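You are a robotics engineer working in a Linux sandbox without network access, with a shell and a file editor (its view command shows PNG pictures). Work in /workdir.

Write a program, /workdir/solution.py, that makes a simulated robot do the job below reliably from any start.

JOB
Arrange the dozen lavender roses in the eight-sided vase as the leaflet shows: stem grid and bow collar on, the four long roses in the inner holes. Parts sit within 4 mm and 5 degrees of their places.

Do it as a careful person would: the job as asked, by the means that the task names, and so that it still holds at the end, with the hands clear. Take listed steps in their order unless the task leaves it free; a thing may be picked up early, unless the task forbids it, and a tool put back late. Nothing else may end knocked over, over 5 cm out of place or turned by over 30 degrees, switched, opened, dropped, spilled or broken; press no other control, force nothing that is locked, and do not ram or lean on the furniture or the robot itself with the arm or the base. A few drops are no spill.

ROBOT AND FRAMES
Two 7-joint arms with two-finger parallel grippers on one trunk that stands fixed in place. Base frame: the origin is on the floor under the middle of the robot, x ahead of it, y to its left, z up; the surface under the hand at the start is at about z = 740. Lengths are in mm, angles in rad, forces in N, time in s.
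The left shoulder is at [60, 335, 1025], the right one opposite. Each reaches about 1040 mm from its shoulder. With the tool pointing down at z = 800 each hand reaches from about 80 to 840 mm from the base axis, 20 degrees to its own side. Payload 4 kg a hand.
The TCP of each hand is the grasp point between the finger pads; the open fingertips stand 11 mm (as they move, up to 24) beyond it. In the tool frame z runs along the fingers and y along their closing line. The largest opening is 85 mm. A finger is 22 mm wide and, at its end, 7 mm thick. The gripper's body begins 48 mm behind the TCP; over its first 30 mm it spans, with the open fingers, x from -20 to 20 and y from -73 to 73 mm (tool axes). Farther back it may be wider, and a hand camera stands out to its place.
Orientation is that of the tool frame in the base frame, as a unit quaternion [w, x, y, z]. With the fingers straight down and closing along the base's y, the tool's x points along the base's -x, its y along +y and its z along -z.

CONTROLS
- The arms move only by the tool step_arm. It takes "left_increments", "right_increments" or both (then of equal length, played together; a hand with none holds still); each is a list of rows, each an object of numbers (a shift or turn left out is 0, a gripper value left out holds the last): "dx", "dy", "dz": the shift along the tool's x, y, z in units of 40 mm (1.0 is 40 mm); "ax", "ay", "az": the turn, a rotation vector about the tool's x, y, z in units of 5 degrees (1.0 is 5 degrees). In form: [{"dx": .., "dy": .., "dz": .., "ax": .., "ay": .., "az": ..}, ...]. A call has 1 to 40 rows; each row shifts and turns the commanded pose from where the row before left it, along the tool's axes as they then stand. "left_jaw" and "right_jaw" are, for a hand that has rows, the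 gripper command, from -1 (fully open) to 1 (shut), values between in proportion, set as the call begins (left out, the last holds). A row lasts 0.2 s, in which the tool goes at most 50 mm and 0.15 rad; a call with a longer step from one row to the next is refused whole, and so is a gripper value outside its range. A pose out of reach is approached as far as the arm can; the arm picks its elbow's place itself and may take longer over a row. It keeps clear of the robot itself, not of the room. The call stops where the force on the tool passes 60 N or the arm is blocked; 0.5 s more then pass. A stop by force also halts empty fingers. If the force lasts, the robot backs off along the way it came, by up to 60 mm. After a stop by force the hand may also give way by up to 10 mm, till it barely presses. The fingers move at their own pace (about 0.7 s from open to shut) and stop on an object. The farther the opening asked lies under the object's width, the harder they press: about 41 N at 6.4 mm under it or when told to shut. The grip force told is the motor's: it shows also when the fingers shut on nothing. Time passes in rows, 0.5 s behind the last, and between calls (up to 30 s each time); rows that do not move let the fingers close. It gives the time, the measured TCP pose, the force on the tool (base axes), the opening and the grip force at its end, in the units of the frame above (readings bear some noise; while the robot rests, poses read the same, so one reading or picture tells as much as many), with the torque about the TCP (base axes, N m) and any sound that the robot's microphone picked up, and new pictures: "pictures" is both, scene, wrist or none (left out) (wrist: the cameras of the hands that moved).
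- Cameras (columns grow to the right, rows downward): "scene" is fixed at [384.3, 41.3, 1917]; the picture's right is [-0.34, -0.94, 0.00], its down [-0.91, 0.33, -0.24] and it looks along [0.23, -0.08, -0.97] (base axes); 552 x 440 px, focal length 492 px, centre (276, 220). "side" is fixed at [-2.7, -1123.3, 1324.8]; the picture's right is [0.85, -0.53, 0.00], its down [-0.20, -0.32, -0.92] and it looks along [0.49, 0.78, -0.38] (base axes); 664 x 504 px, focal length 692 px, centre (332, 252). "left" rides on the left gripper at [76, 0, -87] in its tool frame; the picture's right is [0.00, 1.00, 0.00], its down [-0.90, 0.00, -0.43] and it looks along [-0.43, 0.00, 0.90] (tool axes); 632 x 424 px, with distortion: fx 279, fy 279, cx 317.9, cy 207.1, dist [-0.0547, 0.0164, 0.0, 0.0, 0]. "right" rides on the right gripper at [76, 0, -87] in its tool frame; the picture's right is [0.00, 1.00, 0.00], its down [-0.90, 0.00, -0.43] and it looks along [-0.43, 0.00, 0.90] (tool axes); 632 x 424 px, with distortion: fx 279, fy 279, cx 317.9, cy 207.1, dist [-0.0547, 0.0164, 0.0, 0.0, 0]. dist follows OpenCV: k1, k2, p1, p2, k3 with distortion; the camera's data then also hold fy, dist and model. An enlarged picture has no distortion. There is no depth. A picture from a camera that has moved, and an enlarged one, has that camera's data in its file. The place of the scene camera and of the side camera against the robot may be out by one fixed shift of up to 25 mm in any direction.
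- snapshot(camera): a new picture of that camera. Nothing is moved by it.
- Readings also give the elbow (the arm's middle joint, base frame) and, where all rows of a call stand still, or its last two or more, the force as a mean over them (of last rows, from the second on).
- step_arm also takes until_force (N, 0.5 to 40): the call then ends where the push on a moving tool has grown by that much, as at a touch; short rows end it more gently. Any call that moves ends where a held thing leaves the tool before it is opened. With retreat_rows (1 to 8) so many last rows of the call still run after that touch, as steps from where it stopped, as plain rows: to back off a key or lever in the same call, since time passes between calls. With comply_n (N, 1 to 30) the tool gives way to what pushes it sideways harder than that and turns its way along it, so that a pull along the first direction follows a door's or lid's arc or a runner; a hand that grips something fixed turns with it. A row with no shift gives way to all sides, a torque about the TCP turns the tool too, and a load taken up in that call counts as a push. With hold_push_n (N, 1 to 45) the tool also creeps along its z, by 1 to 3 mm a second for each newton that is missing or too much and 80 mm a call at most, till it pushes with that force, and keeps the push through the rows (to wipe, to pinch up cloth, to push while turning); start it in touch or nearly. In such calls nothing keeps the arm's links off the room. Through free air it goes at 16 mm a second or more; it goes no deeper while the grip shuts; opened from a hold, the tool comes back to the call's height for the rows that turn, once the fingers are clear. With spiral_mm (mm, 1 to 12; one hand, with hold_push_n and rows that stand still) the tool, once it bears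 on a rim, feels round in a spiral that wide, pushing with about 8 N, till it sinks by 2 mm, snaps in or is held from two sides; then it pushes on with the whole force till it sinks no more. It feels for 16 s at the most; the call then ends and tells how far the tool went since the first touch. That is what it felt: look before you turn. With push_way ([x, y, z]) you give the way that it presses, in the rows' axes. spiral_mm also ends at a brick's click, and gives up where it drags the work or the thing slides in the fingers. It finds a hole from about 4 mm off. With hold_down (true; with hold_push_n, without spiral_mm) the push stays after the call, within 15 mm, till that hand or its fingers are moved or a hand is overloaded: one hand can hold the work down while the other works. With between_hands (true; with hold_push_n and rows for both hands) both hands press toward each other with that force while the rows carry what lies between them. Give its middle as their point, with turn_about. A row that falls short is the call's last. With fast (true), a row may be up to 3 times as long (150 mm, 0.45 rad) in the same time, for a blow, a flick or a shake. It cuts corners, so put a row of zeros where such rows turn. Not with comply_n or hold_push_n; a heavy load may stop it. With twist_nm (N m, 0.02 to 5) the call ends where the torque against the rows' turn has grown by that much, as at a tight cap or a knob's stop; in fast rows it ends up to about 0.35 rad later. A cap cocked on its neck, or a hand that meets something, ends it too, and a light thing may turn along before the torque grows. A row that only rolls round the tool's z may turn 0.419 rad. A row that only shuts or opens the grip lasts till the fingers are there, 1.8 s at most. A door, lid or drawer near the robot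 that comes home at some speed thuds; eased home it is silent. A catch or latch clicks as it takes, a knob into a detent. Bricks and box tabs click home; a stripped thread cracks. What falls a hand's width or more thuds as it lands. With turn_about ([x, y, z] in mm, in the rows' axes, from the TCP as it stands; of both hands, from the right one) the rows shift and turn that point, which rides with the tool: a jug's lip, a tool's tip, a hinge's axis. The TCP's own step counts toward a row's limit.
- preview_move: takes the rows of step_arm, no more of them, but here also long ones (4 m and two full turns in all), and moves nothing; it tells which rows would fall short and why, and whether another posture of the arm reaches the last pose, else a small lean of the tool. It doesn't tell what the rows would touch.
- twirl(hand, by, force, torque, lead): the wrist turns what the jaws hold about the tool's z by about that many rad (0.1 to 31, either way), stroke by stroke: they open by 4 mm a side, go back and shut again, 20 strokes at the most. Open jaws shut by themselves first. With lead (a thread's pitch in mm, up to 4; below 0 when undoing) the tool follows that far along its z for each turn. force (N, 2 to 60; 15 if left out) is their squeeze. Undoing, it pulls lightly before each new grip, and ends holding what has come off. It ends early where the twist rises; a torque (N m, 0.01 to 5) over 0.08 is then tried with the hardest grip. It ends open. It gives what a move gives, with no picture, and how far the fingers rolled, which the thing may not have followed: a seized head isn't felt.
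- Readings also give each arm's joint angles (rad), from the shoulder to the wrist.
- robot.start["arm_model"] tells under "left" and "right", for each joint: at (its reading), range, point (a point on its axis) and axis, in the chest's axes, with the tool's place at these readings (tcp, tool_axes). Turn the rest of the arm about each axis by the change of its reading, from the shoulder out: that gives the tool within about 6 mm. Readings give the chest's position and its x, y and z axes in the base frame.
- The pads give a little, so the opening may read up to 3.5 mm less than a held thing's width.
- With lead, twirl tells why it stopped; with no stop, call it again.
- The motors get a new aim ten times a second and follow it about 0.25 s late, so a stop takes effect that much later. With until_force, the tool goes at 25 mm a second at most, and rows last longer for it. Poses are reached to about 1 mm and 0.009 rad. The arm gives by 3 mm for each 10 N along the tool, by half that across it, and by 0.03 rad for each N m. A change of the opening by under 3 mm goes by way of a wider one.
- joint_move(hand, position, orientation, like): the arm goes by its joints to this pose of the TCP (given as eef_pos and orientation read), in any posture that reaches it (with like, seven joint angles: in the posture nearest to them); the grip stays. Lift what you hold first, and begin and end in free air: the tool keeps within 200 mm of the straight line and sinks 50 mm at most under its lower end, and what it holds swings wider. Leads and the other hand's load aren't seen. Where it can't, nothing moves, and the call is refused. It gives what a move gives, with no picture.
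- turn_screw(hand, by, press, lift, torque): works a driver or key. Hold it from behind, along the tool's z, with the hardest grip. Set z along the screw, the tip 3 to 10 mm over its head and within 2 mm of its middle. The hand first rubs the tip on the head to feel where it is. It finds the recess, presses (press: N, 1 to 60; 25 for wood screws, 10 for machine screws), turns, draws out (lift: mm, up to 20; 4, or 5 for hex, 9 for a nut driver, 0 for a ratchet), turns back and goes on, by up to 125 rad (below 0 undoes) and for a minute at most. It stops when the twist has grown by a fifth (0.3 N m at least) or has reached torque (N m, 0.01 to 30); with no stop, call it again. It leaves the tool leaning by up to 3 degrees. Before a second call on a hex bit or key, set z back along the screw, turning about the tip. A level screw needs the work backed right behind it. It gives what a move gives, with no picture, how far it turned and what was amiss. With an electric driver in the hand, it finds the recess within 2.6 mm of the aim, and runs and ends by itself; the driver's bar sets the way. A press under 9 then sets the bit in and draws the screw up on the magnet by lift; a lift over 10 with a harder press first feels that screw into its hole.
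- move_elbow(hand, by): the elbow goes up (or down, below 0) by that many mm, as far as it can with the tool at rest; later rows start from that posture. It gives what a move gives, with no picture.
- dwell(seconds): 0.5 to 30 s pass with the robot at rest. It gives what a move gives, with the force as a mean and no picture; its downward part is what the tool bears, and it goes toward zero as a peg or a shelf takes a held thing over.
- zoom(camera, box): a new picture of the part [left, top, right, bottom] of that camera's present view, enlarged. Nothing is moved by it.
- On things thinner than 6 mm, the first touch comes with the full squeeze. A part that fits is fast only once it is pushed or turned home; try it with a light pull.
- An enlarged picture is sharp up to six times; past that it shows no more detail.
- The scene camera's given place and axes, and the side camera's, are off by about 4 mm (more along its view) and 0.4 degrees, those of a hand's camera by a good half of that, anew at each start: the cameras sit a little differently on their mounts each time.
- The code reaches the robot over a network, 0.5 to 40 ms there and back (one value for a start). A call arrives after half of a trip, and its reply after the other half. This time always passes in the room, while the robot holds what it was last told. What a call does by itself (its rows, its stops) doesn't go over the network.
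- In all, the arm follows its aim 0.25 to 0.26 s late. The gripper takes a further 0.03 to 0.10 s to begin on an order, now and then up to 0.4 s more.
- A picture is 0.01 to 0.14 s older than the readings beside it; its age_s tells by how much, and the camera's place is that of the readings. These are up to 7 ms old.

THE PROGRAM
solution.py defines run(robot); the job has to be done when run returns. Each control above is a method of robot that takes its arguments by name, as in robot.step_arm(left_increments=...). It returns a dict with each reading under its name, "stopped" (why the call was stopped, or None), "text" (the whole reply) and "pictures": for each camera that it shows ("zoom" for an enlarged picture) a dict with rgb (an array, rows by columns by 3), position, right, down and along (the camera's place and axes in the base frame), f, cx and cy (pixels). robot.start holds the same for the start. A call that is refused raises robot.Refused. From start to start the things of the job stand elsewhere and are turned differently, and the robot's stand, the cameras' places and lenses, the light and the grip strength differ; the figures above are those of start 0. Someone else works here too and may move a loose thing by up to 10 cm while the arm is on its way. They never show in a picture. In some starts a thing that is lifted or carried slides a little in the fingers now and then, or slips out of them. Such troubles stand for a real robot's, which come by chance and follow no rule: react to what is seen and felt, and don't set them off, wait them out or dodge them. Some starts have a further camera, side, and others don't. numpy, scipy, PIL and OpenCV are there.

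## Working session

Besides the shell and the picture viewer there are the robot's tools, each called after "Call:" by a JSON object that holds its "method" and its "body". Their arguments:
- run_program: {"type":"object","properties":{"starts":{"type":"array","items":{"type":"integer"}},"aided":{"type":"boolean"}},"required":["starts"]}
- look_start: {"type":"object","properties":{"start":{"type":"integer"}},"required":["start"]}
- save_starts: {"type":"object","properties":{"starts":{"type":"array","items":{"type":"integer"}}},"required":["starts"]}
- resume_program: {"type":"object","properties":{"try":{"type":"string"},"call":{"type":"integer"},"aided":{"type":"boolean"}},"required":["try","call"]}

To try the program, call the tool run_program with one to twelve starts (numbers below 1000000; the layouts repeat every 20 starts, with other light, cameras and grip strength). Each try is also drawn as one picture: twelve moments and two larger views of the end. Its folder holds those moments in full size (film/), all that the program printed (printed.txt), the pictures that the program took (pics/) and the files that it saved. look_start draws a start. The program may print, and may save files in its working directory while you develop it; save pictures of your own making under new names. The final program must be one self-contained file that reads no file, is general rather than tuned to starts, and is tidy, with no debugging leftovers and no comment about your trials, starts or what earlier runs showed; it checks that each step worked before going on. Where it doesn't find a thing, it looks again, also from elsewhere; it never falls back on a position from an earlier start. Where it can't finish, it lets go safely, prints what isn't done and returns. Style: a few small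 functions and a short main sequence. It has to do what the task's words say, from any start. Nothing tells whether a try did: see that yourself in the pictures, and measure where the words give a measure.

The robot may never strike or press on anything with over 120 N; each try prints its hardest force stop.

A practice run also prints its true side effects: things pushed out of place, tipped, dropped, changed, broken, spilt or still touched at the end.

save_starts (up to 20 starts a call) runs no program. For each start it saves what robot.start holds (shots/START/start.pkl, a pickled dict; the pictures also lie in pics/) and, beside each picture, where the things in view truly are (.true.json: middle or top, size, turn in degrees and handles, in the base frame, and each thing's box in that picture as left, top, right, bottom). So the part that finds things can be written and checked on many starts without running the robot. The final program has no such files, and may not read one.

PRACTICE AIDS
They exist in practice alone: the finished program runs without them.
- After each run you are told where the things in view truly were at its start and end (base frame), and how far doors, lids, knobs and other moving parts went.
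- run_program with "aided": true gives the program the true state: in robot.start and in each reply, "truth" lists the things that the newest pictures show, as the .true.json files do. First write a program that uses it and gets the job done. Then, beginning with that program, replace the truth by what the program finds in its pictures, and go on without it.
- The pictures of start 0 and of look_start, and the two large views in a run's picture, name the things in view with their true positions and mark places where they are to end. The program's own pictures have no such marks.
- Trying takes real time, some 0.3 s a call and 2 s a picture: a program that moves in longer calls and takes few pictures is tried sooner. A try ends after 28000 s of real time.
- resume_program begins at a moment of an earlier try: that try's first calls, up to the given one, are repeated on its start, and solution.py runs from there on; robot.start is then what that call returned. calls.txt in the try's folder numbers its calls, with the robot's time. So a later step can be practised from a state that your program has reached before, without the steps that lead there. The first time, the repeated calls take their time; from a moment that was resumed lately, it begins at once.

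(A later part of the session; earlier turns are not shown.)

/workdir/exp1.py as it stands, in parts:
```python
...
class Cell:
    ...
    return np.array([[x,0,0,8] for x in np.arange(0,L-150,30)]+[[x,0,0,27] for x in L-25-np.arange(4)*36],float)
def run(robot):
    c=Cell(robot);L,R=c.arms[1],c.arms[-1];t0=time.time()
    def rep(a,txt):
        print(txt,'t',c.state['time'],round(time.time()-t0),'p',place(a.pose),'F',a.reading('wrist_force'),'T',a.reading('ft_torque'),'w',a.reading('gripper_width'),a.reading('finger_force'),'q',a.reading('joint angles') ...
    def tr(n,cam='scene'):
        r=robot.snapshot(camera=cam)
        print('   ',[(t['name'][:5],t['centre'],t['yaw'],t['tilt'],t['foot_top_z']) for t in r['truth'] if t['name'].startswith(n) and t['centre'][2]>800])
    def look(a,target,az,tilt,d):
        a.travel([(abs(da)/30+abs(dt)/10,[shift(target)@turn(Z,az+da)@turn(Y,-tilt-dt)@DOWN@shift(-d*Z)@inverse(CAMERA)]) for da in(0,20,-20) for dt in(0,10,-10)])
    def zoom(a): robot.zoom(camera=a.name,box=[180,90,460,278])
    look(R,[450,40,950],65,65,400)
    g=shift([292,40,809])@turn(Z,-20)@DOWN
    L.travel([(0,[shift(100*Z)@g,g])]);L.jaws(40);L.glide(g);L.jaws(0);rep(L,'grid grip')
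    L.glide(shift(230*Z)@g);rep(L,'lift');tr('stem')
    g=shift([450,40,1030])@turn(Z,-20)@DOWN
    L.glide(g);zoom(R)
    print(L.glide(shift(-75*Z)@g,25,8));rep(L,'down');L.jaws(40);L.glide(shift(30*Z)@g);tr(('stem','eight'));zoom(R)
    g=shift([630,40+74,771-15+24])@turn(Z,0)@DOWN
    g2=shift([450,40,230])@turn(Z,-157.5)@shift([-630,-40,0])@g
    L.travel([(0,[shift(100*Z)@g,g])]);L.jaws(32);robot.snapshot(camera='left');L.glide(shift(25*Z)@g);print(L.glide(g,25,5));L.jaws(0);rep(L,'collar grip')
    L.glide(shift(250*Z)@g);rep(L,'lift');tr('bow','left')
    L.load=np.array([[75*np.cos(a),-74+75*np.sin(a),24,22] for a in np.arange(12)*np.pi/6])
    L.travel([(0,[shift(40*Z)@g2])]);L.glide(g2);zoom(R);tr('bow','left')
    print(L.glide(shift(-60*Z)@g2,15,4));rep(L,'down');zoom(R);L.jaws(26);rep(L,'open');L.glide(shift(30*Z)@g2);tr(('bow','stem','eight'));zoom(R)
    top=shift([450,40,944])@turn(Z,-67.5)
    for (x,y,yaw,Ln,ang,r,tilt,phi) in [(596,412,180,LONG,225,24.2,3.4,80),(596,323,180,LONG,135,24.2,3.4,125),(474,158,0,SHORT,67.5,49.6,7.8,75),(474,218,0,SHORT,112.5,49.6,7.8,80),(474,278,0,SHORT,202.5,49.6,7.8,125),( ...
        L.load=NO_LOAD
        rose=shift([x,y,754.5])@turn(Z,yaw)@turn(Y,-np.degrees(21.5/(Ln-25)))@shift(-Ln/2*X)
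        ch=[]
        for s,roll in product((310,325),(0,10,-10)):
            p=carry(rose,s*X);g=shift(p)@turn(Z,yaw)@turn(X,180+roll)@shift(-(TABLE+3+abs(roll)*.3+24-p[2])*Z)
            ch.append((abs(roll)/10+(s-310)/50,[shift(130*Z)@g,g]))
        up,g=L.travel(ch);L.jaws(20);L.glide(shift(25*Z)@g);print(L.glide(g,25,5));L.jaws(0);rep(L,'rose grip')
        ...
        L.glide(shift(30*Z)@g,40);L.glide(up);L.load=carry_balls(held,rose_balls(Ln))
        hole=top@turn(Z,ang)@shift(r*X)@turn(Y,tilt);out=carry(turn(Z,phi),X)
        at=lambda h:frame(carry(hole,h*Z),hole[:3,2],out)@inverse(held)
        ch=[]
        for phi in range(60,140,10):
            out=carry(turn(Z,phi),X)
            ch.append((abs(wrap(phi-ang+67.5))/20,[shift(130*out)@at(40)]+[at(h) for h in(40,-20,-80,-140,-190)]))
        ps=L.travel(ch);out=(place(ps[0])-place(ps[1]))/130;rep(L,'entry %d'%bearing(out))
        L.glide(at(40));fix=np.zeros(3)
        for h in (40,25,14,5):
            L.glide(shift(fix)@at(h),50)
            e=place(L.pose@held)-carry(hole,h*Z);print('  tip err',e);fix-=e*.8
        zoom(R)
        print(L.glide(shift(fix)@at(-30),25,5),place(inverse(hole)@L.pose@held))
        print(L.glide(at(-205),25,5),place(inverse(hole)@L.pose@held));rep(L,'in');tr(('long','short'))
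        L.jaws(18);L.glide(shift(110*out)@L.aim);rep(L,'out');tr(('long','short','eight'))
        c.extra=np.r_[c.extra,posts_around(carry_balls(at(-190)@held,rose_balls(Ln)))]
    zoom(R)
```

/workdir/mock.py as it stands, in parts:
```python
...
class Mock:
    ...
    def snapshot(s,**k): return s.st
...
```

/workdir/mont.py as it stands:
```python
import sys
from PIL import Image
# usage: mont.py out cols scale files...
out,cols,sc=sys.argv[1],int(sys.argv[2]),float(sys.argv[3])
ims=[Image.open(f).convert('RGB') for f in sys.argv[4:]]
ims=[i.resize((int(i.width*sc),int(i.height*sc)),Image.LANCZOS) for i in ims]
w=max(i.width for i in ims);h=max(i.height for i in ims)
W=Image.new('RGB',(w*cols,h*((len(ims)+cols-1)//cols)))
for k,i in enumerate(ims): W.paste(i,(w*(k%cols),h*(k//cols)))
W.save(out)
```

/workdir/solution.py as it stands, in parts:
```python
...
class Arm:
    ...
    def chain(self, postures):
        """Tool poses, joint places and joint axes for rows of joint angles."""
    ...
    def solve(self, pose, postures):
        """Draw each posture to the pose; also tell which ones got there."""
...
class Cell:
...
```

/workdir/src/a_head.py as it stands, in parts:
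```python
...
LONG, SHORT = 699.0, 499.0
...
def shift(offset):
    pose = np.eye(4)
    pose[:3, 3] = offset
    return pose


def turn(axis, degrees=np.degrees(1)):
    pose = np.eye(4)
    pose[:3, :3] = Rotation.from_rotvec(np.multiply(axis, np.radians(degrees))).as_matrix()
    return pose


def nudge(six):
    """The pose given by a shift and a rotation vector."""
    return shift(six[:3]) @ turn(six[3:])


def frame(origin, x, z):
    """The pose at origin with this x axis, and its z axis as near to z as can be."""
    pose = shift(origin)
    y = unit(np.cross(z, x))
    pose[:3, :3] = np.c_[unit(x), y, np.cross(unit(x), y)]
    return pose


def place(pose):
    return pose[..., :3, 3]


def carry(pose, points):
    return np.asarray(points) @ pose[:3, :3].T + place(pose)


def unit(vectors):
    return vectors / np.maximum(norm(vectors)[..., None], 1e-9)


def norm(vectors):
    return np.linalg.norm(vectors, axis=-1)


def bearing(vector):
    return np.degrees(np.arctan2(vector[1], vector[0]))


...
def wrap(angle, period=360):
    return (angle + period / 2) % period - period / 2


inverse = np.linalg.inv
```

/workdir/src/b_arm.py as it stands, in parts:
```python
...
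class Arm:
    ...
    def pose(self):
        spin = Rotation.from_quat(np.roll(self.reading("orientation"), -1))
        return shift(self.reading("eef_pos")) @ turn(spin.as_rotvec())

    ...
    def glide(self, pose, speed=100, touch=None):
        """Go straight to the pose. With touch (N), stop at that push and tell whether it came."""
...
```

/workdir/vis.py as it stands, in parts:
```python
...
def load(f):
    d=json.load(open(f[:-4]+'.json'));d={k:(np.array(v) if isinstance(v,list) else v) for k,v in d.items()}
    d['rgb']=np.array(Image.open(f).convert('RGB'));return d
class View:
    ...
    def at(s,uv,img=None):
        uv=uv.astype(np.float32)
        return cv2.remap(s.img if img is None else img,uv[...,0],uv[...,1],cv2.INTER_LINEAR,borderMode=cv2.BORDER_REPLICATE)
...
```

```bash
cd /workdir; d=runs/006_start5; ls $d/pics | grep png | tr '\n' ' '; python3 mont.py pics/b.png 3 0.8 $(ls $d/pics/*.png | grep -v 000_ | grep -v scene | sed -n '1p;3,5p;7,10p') $(ls $d/pics/*scene.png | sed -n 5p)
```

```text
000_left.png 000_right.png 000_scene.png 000_side.png 011_scene.png 013_zoom.png 018_scene.png 019_zoom.png 024_left.png 030_left.png 038_zoom.png 039_left.png 041_zoom.png 045_scene.png 046_zoom.png 069_zoom.png 073_scene.png 076_scene.png 095_zoom.png 100_scene.png 103_scene.png 125_zoom.png 129_scene.png 132_scene.png 151_zoom.png 155_scene.png 158_scene.png 176_zoom.png 179_scene.png 182_scene.png 206_zoom.png 210_scene.png 213_scene.png 214_zoom.png 
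```

View /workdir/pics/b.png

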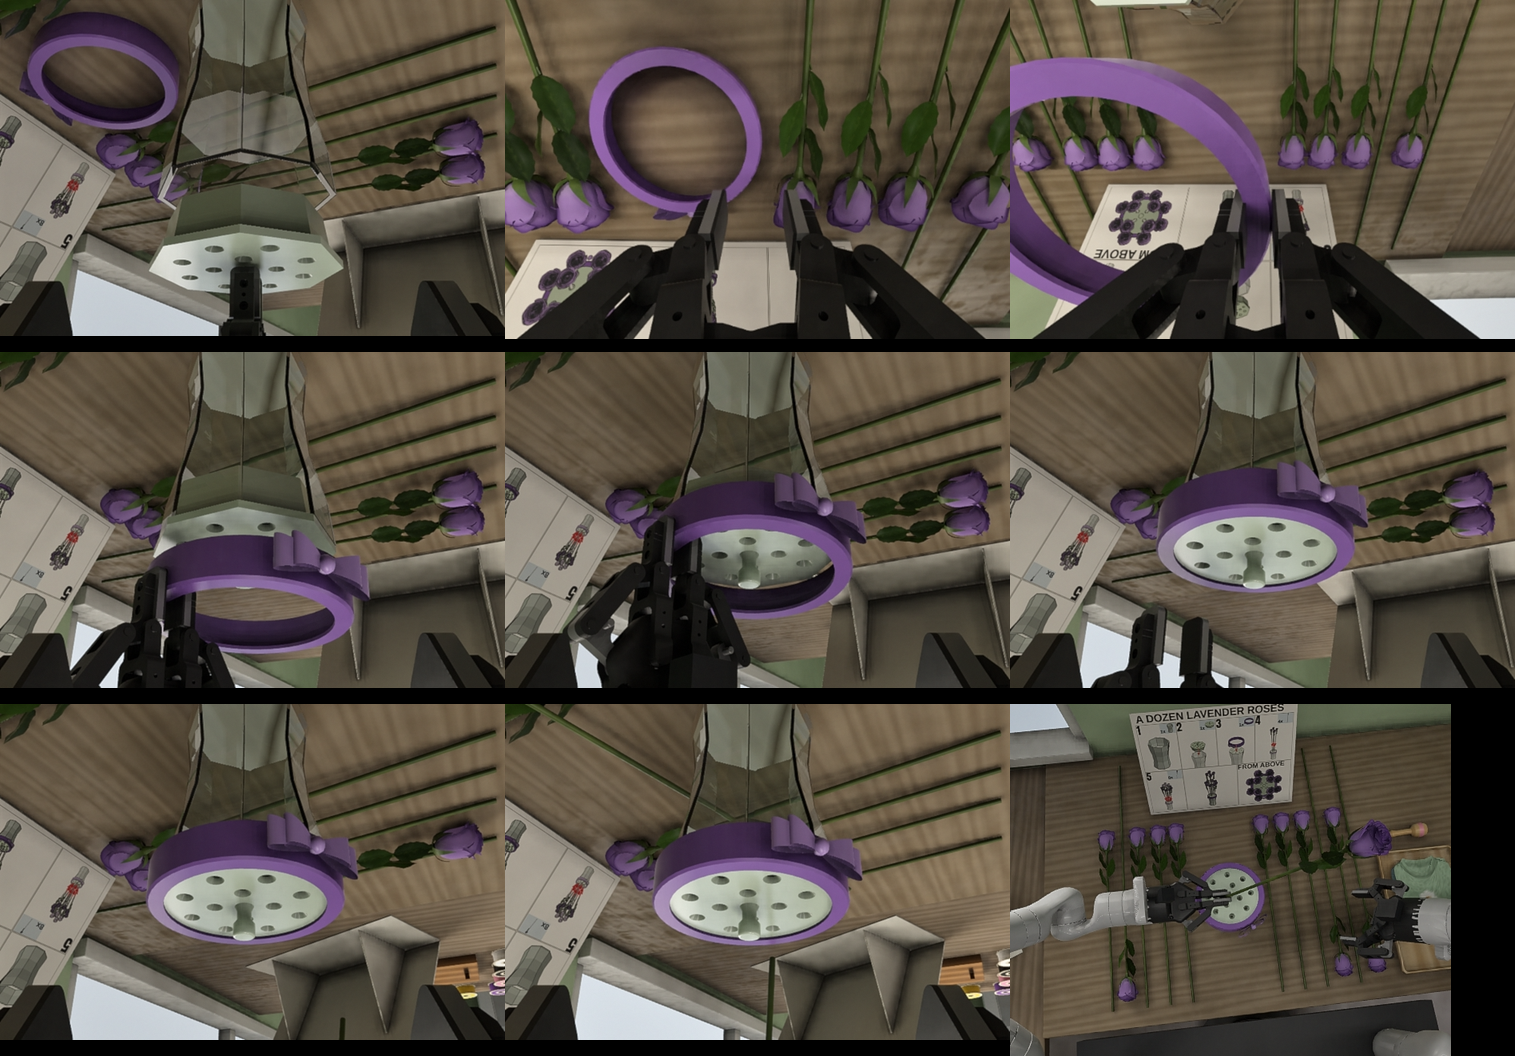

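```bash
cd /workdir; sed -n '36,56p' runs/006_start5/calls.txt | tr '\n' ';'
python3 - <<'E'
s=open('/workdir/exp1.py').read()
a=s.index("    look(R,[450,40,950]");b=s.index("    top=shift([450")
s=s[:a]+s[b:]
s=s.replace("def run(robot):\n","""class Spy:
    def __init__(s,r): s.r=r;s.start=r.start;s.Refused=r.Refused
    def __getattr__(s,n):
        def f(**k):
            o=getattr(s.r,n)(**k)
            if n in('joint_move','step_arm') and 3<o['left_gripper_width']<9:
                P=shift(o['left_eef_pos'])@turn(Rotation.from_quat(np.roll(o['left_orientation'],-1)).as_rotvec())
                ts=[t for t in o['truth'] if 'rose' in t['name']]
                t=min(ts,key=lambda t:abs(carry(inverse(P),t['centre'])[1])+norm(carry(inverse(P),t['centre']))*.1)
                print(n,o['time'],place(P),'x',P[:3,0],'centre in hand',carry(inverse(P),t['centre']),t['tilt'],o['left_ft_torque'])
            return o
        return f
def run(robot):
    robot=Spy(robot);robot.snapshot(camera='scene')
""")
s=s.replace("        L.glide(at(40));fix","        return\n        L.glide(at(40));fix")
open('/workdir/exp2.py','w').write(s)
E
cat src/a_head.py src/b_arm.py exp2.py > solution.py
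```

```text
36 58.3 s step_arm;37 58.4 s snapshot;38 58.4 s zoom;39 61.2 s joint_move;40 64.0 s joint_move;41 64.9 s step_arm;42 66.7 s step_arm;43 68.3 s step_arm;44 69.5 s step_arm;45 70.8 s step_arm;46 72.3 s step_arm;47 76.2 s joint_move;48 79.4 s joint_move;49 82.9 s joint_move;50 85.8 s joint_move;51 87.8 s step_arm;52 88.5 s step_arm;53 89.5 s step_arm;54 90.5 s step_arm;55 91.3 s step_arm;56 91.3 s zoom;
```

Call:
{"method": "resume_program", "body": {"try": "006_start5", "call": 38, "aided": true}}

```text
start 5: the program ran to its end; ended at 85 s after 13 calls; force stops 0; side effects: rr leaflet tipped; rr leaflet was pushed out of place; dz long is still touched; picture: runs/007_start5/film.png
truly, at the start (base frame, mm): eight-sided vase middle [450.0, 40.0, 840.0], turned -67.0 degrees; stem grid middle [292.0, 40.0, 774.0], turned -67.0 degrees; bow collar middle [630.0, 40.0, 755.0], turned 90.0 degrees; long lavender rose middle [596.0, 412.0, 754.0], turned 180.0 degrees; long lavender rose middle [596.0, 323.0, 754.0], turned 180.0 degrees; long lavender rose middle [596.0, -243.0, 754.0], turned 180.0 degrees; long lavender rose middle [596.0, -332.0, 754.0], turned 180.0 degrees; short lavender rose middle [474.0, 368.0, 754.0], turned 0.0 degrees; short lavender rose middle [474.0, 278.0, 754.0], turned 0.0 degrees; short lavender rose middle [474.0, 218.0, 754.0], turned 0.0 degrees; short lavender rose middle [474.0, 158.0, 754.0], turned 0.0 degrees; short lavender rose middle [474.0, -78.0, 754.0], turned 0.0 degrees; short lavender rose middle [474.0, -138.0, 754.0], turned 0.0 degrees; short lavender rose middle [474.0, -198.0, 754.0], turned 0.0 degrees; short lavender rose middle [474.0, -288.0, 754.0], turned 0.0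 degrees
truly, at the end (base frame, mm): eight-sided vase middle [450.0, 40.0, 840.0], turned -67.0 degrees; stem grid middle [451.0, 39.0, 938.0], turned -67.0 degrees; bow collar middle [444.0, 35.0, 933.0], turned -59.0 degrees; long lavender rose middle [406.0, 177.0, 1330.0], turned -8.0 degrees; long lavender rose middle [596.0, 323.0, 754.0], turned 180.0 degrees; long lavender rose middle [596.0, -243.0, 754.0], turned 180.0 degrees; long lavender rose middle [596.0, -332.0, 754.0], turned 180.0 degrees; short lavender rose middle [475.0, 367.0, 754.0], turned 0.0 degrees; short lavender rose middle [474.0, 278.0, 754.0], turned 0.0 degrees; short lavender rose middle [474.0, 218.0, 754.0], turned 0.0 degrees; short lavender rose middle [474.0, 163.0, 754.0], turned 1.0 degrees; short lavender rose middle [474.0, -78.0, 754.0], turned 0.0 degrees; short lavender rose middle [474.0, -138.0, 754.0], turned 0.0 degrees; short lavender rose middle [474.0, -198.0, 754.0], turned 0.0 degrees; short lavender rose middle [474.0, -288.0, 754.0], turned 0.0 degrees
False
step_arm 69.0 [635.3 412.4 765.6] x [-1. -0.  0.] centre in hand [39.3  -0.32 11.6 ] 88 [0.02, 0.08, -0.03]
rose grip t 69.0 8 p [635.3 412.4 765.6] F [0.  0.9 1. ] T [ 0.02  0.08 -0.03] w 6.0 20.1 q [ 0.17  1.    0.62  1.34 -0.63  1.   -2.57] []
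step_arm 70.3 [635.4 411.5 795.9] x [-1. -0. -0.] centre in hand [39.45  0.58 11.74] 88 [-0.02, -0.12, -0.01]
step_arm 71.8 [635.2 411.6 896.8] x [-1. -0. -0.] centre in hand [39.22  0.48 11.72] 88 [-0.04, -0.14, -0.02]
joint_move 78.4 [ 640.1  768.2 1295.3] x [-0.48  0.77  0.42] centre in hand [39.64 -0.02 22.58] 70 [-0.13, -0.03, -0.05]
joint_move 82.0 [ 701.5  437.5 1315.4] x [0.14 0.41 0.9 ] centre in hand [39.71  0.24 22.83] 29 [-0.05, 0.01, 0.05]
joint_move 85.0 [ 408.4  199.5 1293.8] x [-0.06 -0.01  1.  ] centre in hand [36.52  0.3  22.1 ] 22 [0.06, 0.01, 0.04]
entry 89 t 85.0 26 p [ 408.4  199.5 1293.8] F [ 0.   1.3 -0.2] T [0.06 0.01 0.04] w 6.1 19.9 q [-1.09  0.37 -0.84  1.73  1.95 -1.72 -1.11] []
```

```bash
cd /workdir; ls runs/007_start5/film | tr '\n' ' '; python3 mont.py pics/b.png 3 0.8 shots/{1,2,3,4,6,7}/pics/000_side.png runs/007_start5/film/{06,07,08}*.png;  python3 - <<'E'
import json
for s in (1,2,3,4,6,7): print(s,json.load(open(f'/workdir/shots/{s}/pics/000_side.json'))['position'])
E
```

```text
00_0s.png 01_6s.png 02_19s.png 03_25s.png 04_30s.png 05_45s.png 06_52s.png 07_58s.png 08_64s.png 09_69s.png 10_82s.png 11_85s.png 1 [14.6, 879.7, 1347.9]
2 [248.9, -871.8, 1218.8]
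3 [134.9, 905.4, 1283.4]
4 [55.3, 859.5, 1138.3]
6 [315.6, -904.9, 1175.1]
7 [28.7, -779.9, 1148.8]
```

View /workdir/pics/b.png

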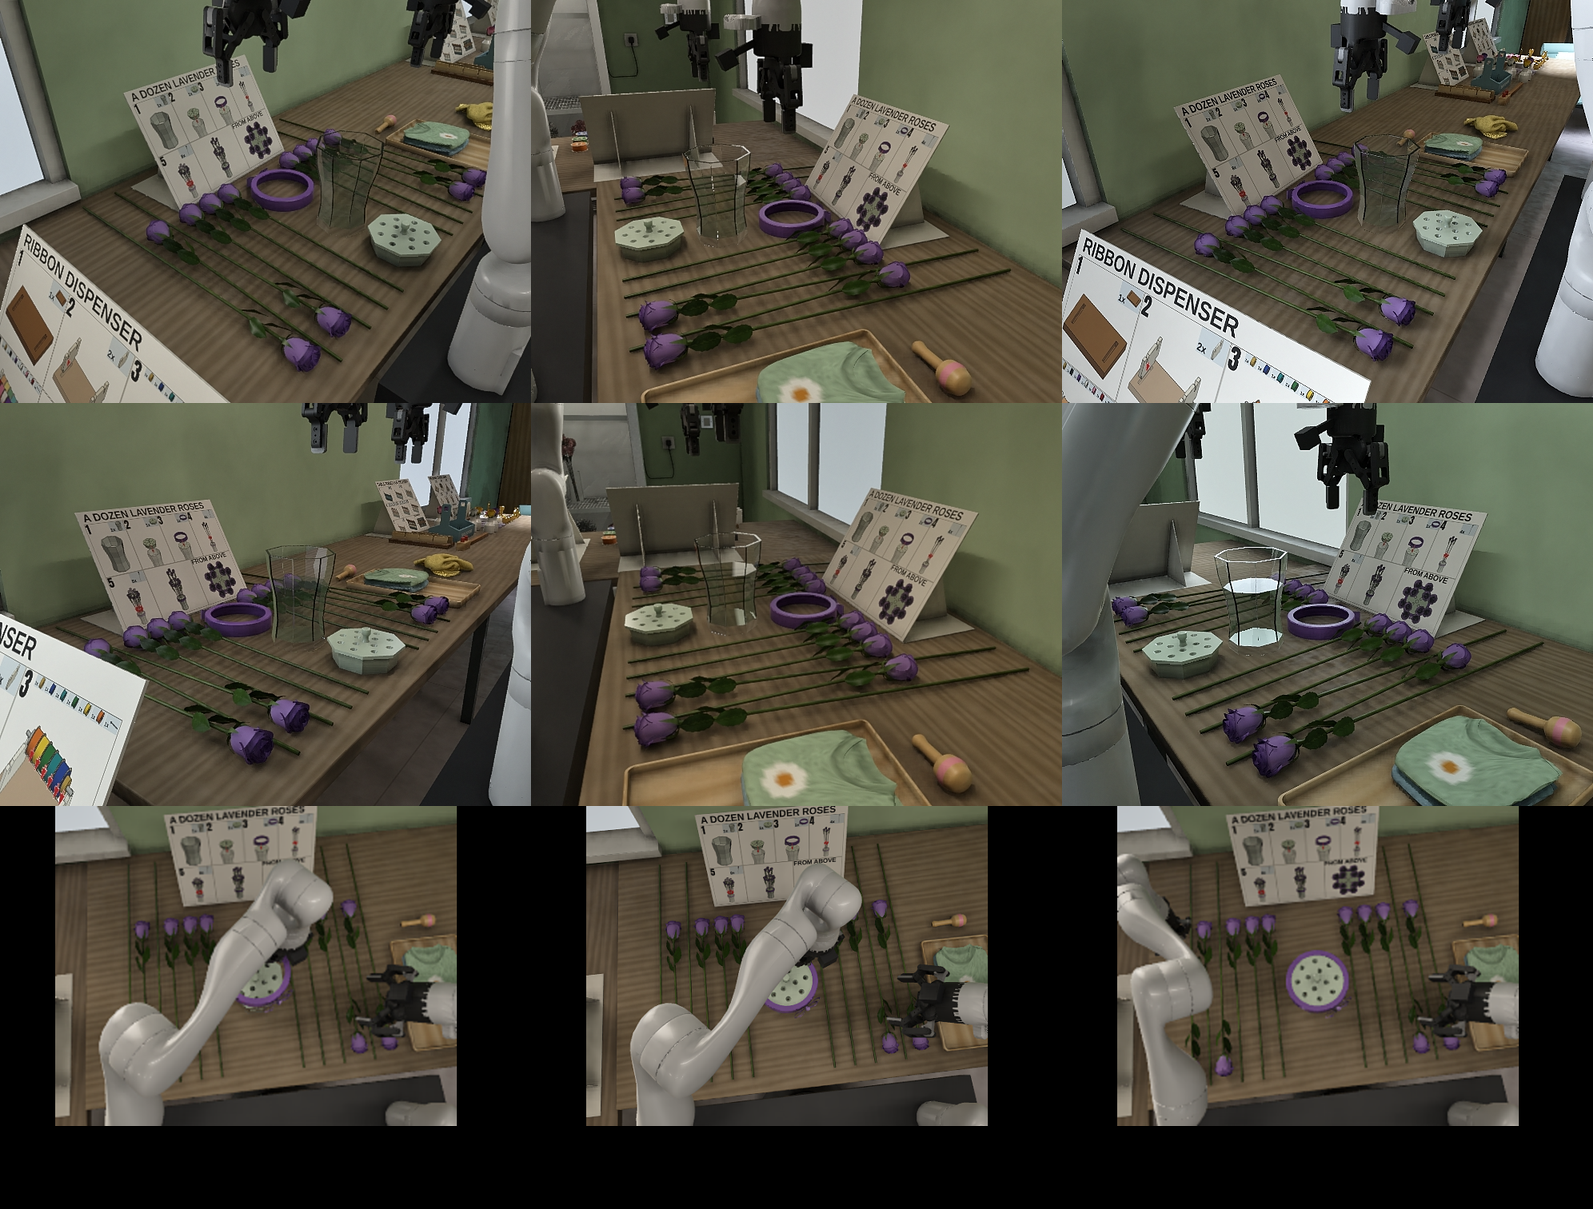

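```bash
cd /workdir; python3 - <<'E'
from vis import *
np.set_printoptions(precision=0,suppress=True)
V={1:(450,140),2:(450,40),3:(500,90),4:(550,90),6:(450,40),7:(450,40)};O={1:(0,0),2:(531,0),3:(1062,0),4:(0,403),6:(531,403),7:(1062,403)}
def tri(n,*obs):
    A=0;b=0
    for s,u,v in obs:
        w=View(load(f'shots/{s}/pics/000_side.png'));d=w.R@np.r_[((np.array([u,v])-O[s])/.8-w.pp)/w.f,1];d/=np.linalg.norm(d)
        M=np.eye(3)-np.outer(d,d);A=A+M;c=w.c-np.r_[V[s],0];b=b+M@c
    print(n,np.linalg.solve(A,b) if len(obs)>1 else c+d*(740-c[2])/d[2])
tri('nb top near',(2,581,91),(3,1371,380),(4,146,681),(6,606,487))
tri('nb top far',(2,715,89),(3,1080,229),(1,24,225),(6,738,484))
tri('leaf top L',(1,124,91),(2,853,94),(3,1173,103),(4,75,513))
tri('leaf top R',(2,951,122),(3,1278,76),(4,209,500),(6,979,511))
tri('leaf bot R',(6,902,641))
tri('wall foot',(2,1050,268));tri('wall foot',(1,100,185))
tri('sill',(1,78,187),(3,1112,208))
tri('table front',(6,600,700));tri('table front',(1,400,345))
E
cat > dbg.py <<'E'
import mock,solution
from solution import *
m=mock.Mock(5);c=Cell(m);L=c.arms[1]
a=np.array([0.18,0.83,0.67,1.22,-0.5,-2.66+3.92,-2.66])
print(L.chain(a[None])[0][0])
E
```

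```text
nb top near [-274.  609. 1001.]
nb top far [139. 598. 993.]
leaf top L [ 443.  226. 1017.]
leaf top R [ 469. -189. 1014.]
leaf bot R [ 350. -187.  740.]
wall foot [ 576. -377.  740.]
wall foot [573. 265. 740.]
sill [682. 286. 709.]
table front [-261. -230.  740.]
table front [-276.  217.  740.]
```

```bash
cd /workdir; tail -14 runs/007_start5/calls.txt | tr '\n' ';'; python3 - <<'E'
s=open('/workdir/exp2.py').read()
s=s.replace("""            o=getattr(s.r,n)(**k)
""","""            if n=='joint_move': print('before',s.r.dwell(seconds=0.5)['time'])
            o=getattr(s.r,n)(**k)
            if n=='joint_move': print('JM',o['time'],np.array(k['like']),o['left_joint angles'],o['text'].split('\\n')[-1]);s.r.snapshot(camera='side')
""")
open('/workdir/exp2.py','w').write(s)
E
cat src/a_head.py src/b_arm.py exp2.py > solution.py
```

```text
38 58.4 s zoom;39 58.4 s snapshot;40 61.3 s joint_move;41 64.0 s joint_move;42 64.7 s step_arm;43 66.4 s step_arm;44 68.1 s step_arm;45 69.0 s step_arm;46 70.3 s step_arm;47 71.8 s step_arm;48 75.3 s joint_move;49 78.4 s joint_move;50 82.0 s joint_move;51 85.0 s joint_move;
```

Call:
{"method": "resume_program", "body": {"try": "006_start5", "call": 38, "aided": true}}

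```text
start 5: the program ran to its end; ended at 91 s after 25 calls; force stops 0; side effects: rr leaflet tipped; rr leaflet was pushed out of place; dz long is still touched; picture: runs/008_start5/film.png
truly, at the start (base frame, mm): eight-sided vase middle [450.0, 40.0, 840.0], turned -67.0 degrees; stem grid middle [292.0, 40.0, 774.0], turned -67.0 degrees; bow collar middle [630.0, 40.0, 755.0], turned 90.0 degrees; long lavender rose middle [596.0, 412.0, 754.0], turned 180.0 degrees; long lavender rose middle [596.0, 323.0, 754.0], turned 180.0 degrees; long lavender rose middle [596.0, -243.0, 754.0], turned 180.0 degrees; long lavender rose middle [596.0, -332.0, 754.0], turned 180.0 degrees; short lavender rose middle [474.0, 368.0, 754.0], turned 0.0 degrees; short lavender rose middle [474.0, 278.0, 754.0], turned 0.0 degrees; short lavender rose middle [474.0, 218.0, 754.0], turned 0.0 degrees; short lavender rose middle [474.0, 158.0, 754.0], turned 0.0 degrees; short lavender rose middle [474.0, -78.0, 754.0], turned 0.0 degrees; short lavender rose middle [474.0, -138.0, 754.0], turned 0.0 degrees; short lavender rose middle [474.0, -198.0, 754.0], turned 0.0 degrees; short lavender rose middle [474.0, -288.0, 754.0], turned 0.0 degrees
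truly, at the end (base frame, mm): eight-sided vase middle [450.0, 40.0, 840.0], turned -67.0 degrees; stem grid middle [451.0, 39.0, 938.0], turned -67.0 degrees; bow collar middle [444.0, 35.0, 933.0], turned -59.0 degrees; long lavender rose middle [406.0, 178.0, 1332.0], turned -36.0 degrees; long lavender rose middle [596.0, 323.0, 754.0], turned 180.0 degrees; long lavender rose middle [596.0, -243.0, 754.0], turned 180.0 degrees; long lavender rose middle [596.0, -332.0, 754.0], turned 180.0 degrees; short lavender rose middle [474.0, 367.0, 754.0], turned 0.0 degrees; short lavender rose middle [474.0, 278.0, 754.0], turned 0.0 degrees; short lavender rose middle [474.0, 218.0, 754.0], turned 0.0 degrees; short lavender rose middle [474.0, 163.0, 754.0], turned 1.0 degrees; short lavender rose middle [474.0, -78.0, 754.0], turned 0.0 degrees; short lavender rose middle [474.0, -138.0, 754.0], turned 0.0 degrees; short lavender rose middle [474.0, -198.0, 754.0], turned 0.0 degrees; short lavender rose middle [474.0, -288.0, 754.0], turned 0.0 degrees
before 59.5
JM 62.3 [ 0.32  0.6   0.17  1.1  -0.23  1.44 -1.96] [0.304, 0.6, 0.148, 1.103, -0.227, 1.442, -1.96] chest axes: [[1.0, 0.0, 0.0], [0.0, 1.0, 0.0], [0.0, 0.0, 1.0]]
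before 63.3
JM 66.2 [ 0.2   0.84  0.72  1.22 -0.54  1.27 -2.64] [0.201, 0.838, 0.712, 1.222, -0.534, 1.267, -2.639] chest axes: [[1.0, 0.0, 0.0], [0.0, 1.0, 0.0], [0.0, 0.0, 1.0]]
False
step_arm 71.2 [635.5 412.8 766. ] x [-1.  0.  0.] centre in hand [39.48  0.12 12.08] 88 [0.01, 0.04, 0.07]
rose grip t 71.2 13 p [635.5 412.8 766. ] F [ 0.3  0.5 -0.5] T [0.01 0.04 0.07] w 5.9 19.9 q [ 0.18  1.    0.64  1.34 -0.64  1.   -2.56] []
step_arm 72.5 [636.  412.2 795.9] x [-1.  0. -0.] centre in hand [40.02 -0.36 11.82] 88 [0.02, -0.11, 0.06]
step_arm 74.0 [634.5 411.8 896.1] x [-1.  0. -0.] centre in hand [39.52  0.12 12.02] 88 [-0.02, -0.14, -0.02]
before 75.6
JM 78.6 [-0.17  0.56  0.44  1.39  0.09  0.58 -2.25] [-0.148, 0.565, 0.475, 1.386, 0.049, 0.585, -2.225] chest axes: [[1.0, 0.0001, 0.0], [-0.0001, 1.0, 0.0], [0.0, 0.0, 1.0]]
joint_move 78.6 [ 652.3  700.2 1043.2] x [-0.86  0.49 -0.13] centre in hand [39.14 -0.43 21.1 ] 107 [-0.1, -0.06, -0.01]
before 79.6
JM 82.7 [-0.54  0.29  0.16  1.54  0.71 -0.1  -1.86] [-0.546, 0.284, 0.157, 1.543, 0.754, -0.099, -1.909] chest axes: [[1.0, 0.0, 0.0], [0.0, 1.0, 0.0], [0.0, 0.0, 1.0]]
joint_move 82.7 [ 638.8  770.2 1292.4] x [-0.47  0.77  0.43] centre in hand [38.78  0.19 22.07] 68 [-0.11, -0.02, -0.01]
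before 83.7
JM 87.3 [-0.83  0.34 -0.37  1.64  1.33 -0.9  -1.49] [-0.812, 0.332, -0.333, 1.635, 1.339, -0.906, -1.501] chest axes: [[1.0, 0.0, 0.0], [0.0, 1.0, 0.0], [0.0, 0.0, 1.0]]
joint_move 87.3 [ 701.7  439.  1314.1] x [0.14 0.4  0.91] centre in hand [38.99  0.29 22.56] 28 [-0.01, 0.04, -0.01]
before 88.4
JM 91.4 [-1.12  0.39 -0.89  1.73  1.96 -1.7  -1.11] [-1.093, 0.375, -0.836, 1.737, 1.944, -1.726, -1.101] chest axes: [[1.0, 0.0, 0.0], [0.0, 1.0, 0.0], [0.0, 0.0, 1.0]]
joint_move 91.4 [ 408.6  200.3 1293.3] x [-0.06 -0.01  1.  ] centre in hand [38.92  0.35 22.07] 14 [0.03, -0.03, 0.01]
entry 89 t 91.4 38 p [ 408.6  200.3 1293.3] F [-0.4  0.  -0.3] T [ 0.03 -0.03  0.01] w 5.9 19.2 q [-1.09  0.38 -0.84  1.74  1.94 -1.73 -1.1 ] []
```

```bash
cd /workdir
cat > src/c_vision.py <<'E'
# ---------------------------------------------------------------- pictures

def greenness(logs):
    """Above 0 for stems and leaves, below 0 for lavender things; blind to shade."""
    return logs @ np.float32([-0.6, 1, -0.4])


class View:
    """A picture with its camera. mount corrects the camera's given pose."""

    def __init__(self, picture, mount=np.eye(4)):
        self.logs = np.log(cv2.GaussianBlur(np.float32(picture["rgb"]), (0, 0), 0.8) + 12)
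        self.logs -= np.median(self.logs, axis=(0, 1))
        self.given = frame(picture["position"], np.array(picture["right"]), picture["along"])
        self.pose = self.given @ mount
        self.focal = np.array([picture["f"], picture.get("fy", picture["f"])])
        self.centre = np.array([picture["cx"], picture["cy"]]) - 0.5
        self.bend = picture.get("dist", (0, 0))

    def pixels(self, points):
        seen = carry(inverse(self.pose), points)
        flat = seen[..., :2] / np.maximum(seen[..., 2:], 1)
        spread = np.minimum((flat ** 2).sum(-1, keepdims=True), 4)
        return flat * (1 + self.bend[0] * spread + self.bend[1] * spread ** 2) * self.focal + self.centre

    def sample(self, pixels):
        """Log colours at rows of pixels; nan outside the picture."""
        return cv2.remap(self.logs, np.float32(np.clip(pixels, -9, 9999)), None, cv2.INTER_LINEAR,
                         borderValue=(np.nan,) * 3)

    def flatten(self, plane, xs, ys):
        """The picture laid onto the xy plane of a pose, indexed by x and y."""
        mesh = np.dstack(np.meshgrid(xs, ys, [0], indexing="ij"))
        return self.sample(self.pixels(carry(plane, mesh)))

    def at_height(self, point, height):
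        """Where the line of sight through the point has that height."""
        sight = point - place(self.pose)
        return point + sight * (height - point[2]) / sight[2]

    def edges(self, outline, reach):
        """For each (point, point next along) the nearest strong edge, its normal, and whether there is one."""
        pixels, ahead = np.moveaxis(self.pixels(outline), 1, 0)
        normals = unit((ahead - pixels)[:, ::-1] * [1, -1])[:, None]
        offsets = np.linspace(-reach, reach, 81)
        probes = pixels[:, None] + offsets[:, None] * normals
        contrast = np.nan_to_num(norm(self.sample(probes + normals) - self.sample(probes - normals)))
        best = (contrast * (1 - 0.5 * (offsets / reach) ** 2)).argmax(1)
        each = np.arange(len(best))
        return probes[each, best], normals[:, 0], (contrast[each, best] > 0.08) & (np.abs(offsets[best]) < reach)


# ---------------------------------------------------------------- vase, grid and collar

def circle(radius, count, middle=(0, 0, 0)):
    angles = np.linspace(0, 2 * np.pi, count, endpoint=False)[:, None] + [0, 0.01]
    return radius * np.dstack([np.cos(angles), np.sin(angles), 0 * angles]) + middle


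def octagon(radius):
    corners = circle(radius, 8)[:, 0]
    shares = np.linspace(0.06, 0.94, 14)[:, None, None] + [[0], [0.01]]
    return np.concatenate([a + shares * (b - a) for a, b in zip(corners, np.roll(corners, -1, 0))])


@dataclass
class Part:
    """A part's frame lies in the middle of its top face, with x toward a corner; the bow is at -y."""
    name: str
    outline: np.ndarray
    height: float
    period: int                 # the outline repeats after this turn


# Each hole: the length of its rose, and its mouth in the grid's frame with z along the bore.
HOLES = ([(LONG, turn(Z, 45 + 90 * k) @ shift(24.2 * X) @ turn(Y, 3.5)) for k in range(4)]
         + [(SHORT, turn(Z, 22.5 + 45 * k) @ shift(49.5 * X) @ turn(Y, 8)) for k in range(8)])
VASE = Part("vase", np.r_[octagon(72), octagon(67.5)], 200, 45)
GRID = Part("stem grid", np.concatenate([octagon(75)] + [circle(6.5, 14, place(h)) for _, h in HOLES]), 42, 90)
COLLAR = Part("bow collar", np.r_[circle(67, 90), circle(81, 90, (0, 0, -2))], 31, 1)


def edge_field(along_x, along_y):
    """Edge directions as doubled angles, so that light-to-dark equals dark-to-light."""
    return np.stack([along_x ** 2 - along_y ** 2, 2 * along_x * along_y], -1)


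def match_part(view, part, near, span):
    """The best match of the part lying level within span of a point, at that point's height: (score, pose)."""
    cell, half = 2.0, 43
    steps = np.arange(-span // cell - half, span // cell + half + 1) * cell
    flat = view.flatten(shift(near), steps, steps)
    field = np.nan_to_num(edge_field(*np.gradient(flat, axis=(0, 1))).sum(2))
    field = cv2.GaussianBlur(field / (norm(field)[..., None] + 0.01), (0, 0), 0.8)
    found = []
    for yaw in range(0, part.period, 3):
        points, ahead = np.moveaxis(carry(turn(Z, yaw), part.outline)[..., :2], 1, 0)
        template = np.zeros((2 * half + 1, 2 * half + 1, 2), np.float32)
        np.add.at(template, tuple(np.rint(points / cell + half).astype(int).T), -edge_field(*unit(ahead - points).T))
        _, score, _, (j, i) = cv2.minMaxLoc(cv2.matchTemplate(field, template, cv2.TM_CCORR))
        found.append((score / len(points), shift(near + [steps[i + half], steps[j + half], 0]) @ turn(Z, yaw)))
    return max(found, key=lambda entry: entry[0])


def fit_part(views, part, pose, free=(0, 1, 2, 3, 4, 5), calibrate=False):
    """Draw the part's outline onto the edges seen. Gives its pose and the share that fits in the worst view.

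    With calibrate, the mount that the views have in common is fitted along.
    """
    def posed(values):
        six = np.zeros(6)
        six[list(free)] = values[:len(free)]
        if calibrate:
            for view in views:
                view.pose = view.given @ nudge(values[len(free):] * np.repeat([2, 0.004], 3))
        return pose @ nudge(six * np.repeat([1, 0.01], 3))

    def misses(values):
        points = carry(posed(values), part.outline[:, 0])
        return [np.where(seen, ((view.pixels(points) - found) * normals).sum(1), 9)
                for view, (found, normals, seen) in zip(views, edges)]

    values = np.zeros(len(free) + 6 * calibrate)
    for reach in (10, 7, 5, 4, 4):
        outline = carry(posed(values), part.outline)
        edges = [view.edges(outline, reach) for view in views]
        values = least_squares(lambda v: np.concatenate(misses(v) + [v[len(free):]]), values,
                               loss="cauchy", f_scale=reach / 6).x
    return posed(values), min(np.mean(np.abs(miss) < 1) for miss in misses(values))


def turn_to_bow(view, ring):
    """The collar's pose: the ring's, turned so that the bow is at -y. None if no bow shows."""
    band = np.stack([circle(radius, 720, (0, 0, -8))[:, 0] for radius in range(86, 100)], 1)
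    lavender = (greenness(view.sample(view.pixels(carry(ring, band)))) < -0.15).sum(1)
    offsets = wrap(np.arange(720)[:, None] / 2 - np.arange(720) / 2)
    weight = (np.abs(offsets) < 27) @ lavender
    about = weight.argmax()
    ends = offsets[:, about][(np.abs(offsets[:, about]) < 32) & (lavender > 1)]
    if len(ends) < 20:
        return None
    return ring @ turn(Z, about / 2 + (ends.min() + ends.max()) / 2 + 90)


E
cat > t2.py <<'E'
import pickle,json,glob,time,sys
exec(open('src/a_head.py').read()+open('src/c_vision.py').read())
from vis import load
np.set_printoptions(precision=1,suppress=True,linewidth=170)
v=View(load('runs/003_start5/pics/012_zoom.png'),nudge(np.r_[1.54,1.34,0,0,0,0]))
sc,p=match_part(v,VASE,np.array([450,40,940.]),100);print(sc,place(p),bearing(p[:3,0]))
for r in (67,68,71,72,73):
    P=Part('',octagon(r),0,45);q,sh=fit_part([v],P,p,(0,1,2,5));print(r,place(q),bearing(q[:3,0]),sh, 'r at 940',r*(v.pose[2,3]-940)/(v.pose[2,3]-q[2,3]))
for s in range(20):
    st=pickle.load(open(f'shots/{s}/start.pkl','rb'));th={t['name']:t for f in glob.glob(f'shots/{s}/pics/*.true.json') for t in json.load(open(f))['things']}
    o=f'{s:2}'
    for part,n in ((VASE,'eight-sided vase'),(GRID,'stem grid'),(COLLAR,'bow collar')):
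        for cam in ('scene','left','right'):
            sc,p=match_part(View(st['pictures'][cam]),part,np.array([500,0,740.+part.height]),350)
            o+=f' {sc:.2f}/{norm(place(p)[:2]-th[n]["centre"][:2]):3.0f}'
        o+=' |'
    print(o)
E
time python3 t2.py
```

```text
0.6018693106515067 [450.  40. 940.] 21.0
67 [449.1  40.  945. ] 22.460632844155974 0.8839285714285714 r at 940 68.64900872145893
68 [449.3  40.  941.9] 22.469720188148255 0.8660714285714286 r at 940 68.64883224745635
71 [449.9  40.  933. ] 22.453842065855277 0.875 r at 940 68.65456671261069
72 [449.   40.  944.4] 22.59670496925745 0.7678571428571429 r at 940 73.56581905286006
73 [449.2  40.  941.6] 22.583918872225897 0.7678571428571429 r at 940 73.56243979531398
 0 0.66/ 18 0.56/  4 0.27/123 | 0.75/ 18 0.69/  2 0.73/  1 | 0.73/ 18 0.38/ 16 0.36/342 |
 1 0.59/209 0.54/  1 0.56/  3 | 0.60/ 11 0.40/  2 0.72/  0 | 0.85/ 13 0.79/  4 0.50/ 10 |
 2 0.65/ 10 0.51/  3 0.36/  3 | 0.76/ 13 0.25/  3 0.28/322 | 0.70/ 10 0.63/  6 0.74/  6 |
 3 0.55/ 21 0.67/  2 0.68/  6 | 0.71/ 21 0.45/  3 0.63/  2 | 0.73/ 17 0.48/  6 0.40/ 14 |
 4 0.56/ 18 0.52/  3 0.42/  4 | 0.65/ 20 0.69/  2 0.72/  3 | 0.70/ 14 0.53/ 10 0.39/338 |
 5 0.67/ 12 0.43/  4 0.64/  3 | 0.74/ 12 0.24/310 0.36/  3 | 0.70/ 13 0.73/  4 0.44/ 10 |
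 6 0.61/ 24 0.68/  2 0.68/  3 | 0.74/ 24 0.62/  2 0.55/  3 | 0.69/ 22 0.48/ 10 0.61/ 10 |
 7 0.60/ 10 0.59/  2 0.36/129 | 0.75/ 10 0.63/  2 0.28/320 | 0.80/ 13 0.56/  6 0.74/  8 |
 8 0.62/142 0.52/  2 0.69/  3 | 0.73/ 26 0.30/  0 0.31/  2 | 0.76/ 31 0.58/  4 0.60/  6 |
 9 0.57/197 0.57/  4 0.53/  6 | 0.56/ 20 0.71/  2 0.61/  2 | 0.79/ 16 0.44/  9 0.45/ 10 |
10 0.65/ 18 0.60/  2 0.47/  2 | 0.74/ 17 0.65/  2 0.28/  0 | 0.68/ 13 0.49/ 10 0.54/  8 |
11 0.60/194 0.69/  6 0.59/  3 | 0.64/ 18 0.64/  6 0.72/  2 | 0.81/ 21 0.42/ 11 0.57/ 12 |
12 0.67/  9 0.70/  2 0.69/  6 | 0.74/ 10 0.38/  3 0.46/  6 | 0.71/  4 0.54/  8 0.41/  8 |
13 0.60/175 0.67/  4 0.57/  0 | 0.61/ 20 0.55/  4 0.71/  2 | 0.82/ 24 0.53/  4 0.63/  8 |
14 0.62/122 0.51/  4 0.67/  4 | 0.72/ 11 0.35/  3 0.46/  4 | 0.78/ 13 0.61/  9 0.44/ 12 |
15 0.53/ 14 0.56/  6 0.58/  2 | 0.73/ 16 0.24/328 0.73/  2 | 0.68/ 22 0.65/  4 0.61/  9 |
16 0.57/ 18 0.55/  2 0.60/  0 | 0.72/ 22 0.66/  2 0.73/  2 | 0.72/ 27 0.45/  8 0.52/  8 |
17 0.59/ 16 0.52/  7 0.56/  2 | 0.63/ 16 0.63/  3 0.72/  2 | 0.72/ 14 0.49/ 12 0.60/  8 |
18 0.56/161 0.72/  2 0.50/  2 | 0.66/ 17 0.70/  2 0.71/  3 | 0.76/ 20 0.38/  8 0.66/  8 |
19 0.63/ 13 0.71/  2 0.40/  4 | 0.71/ 12 0.56/  3 0.27/322 | 0.67/ 16 0.48/ 10 0.71/  4 |
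real	0m26.550s
user	0m25.410s
sys	0m1.396s
```

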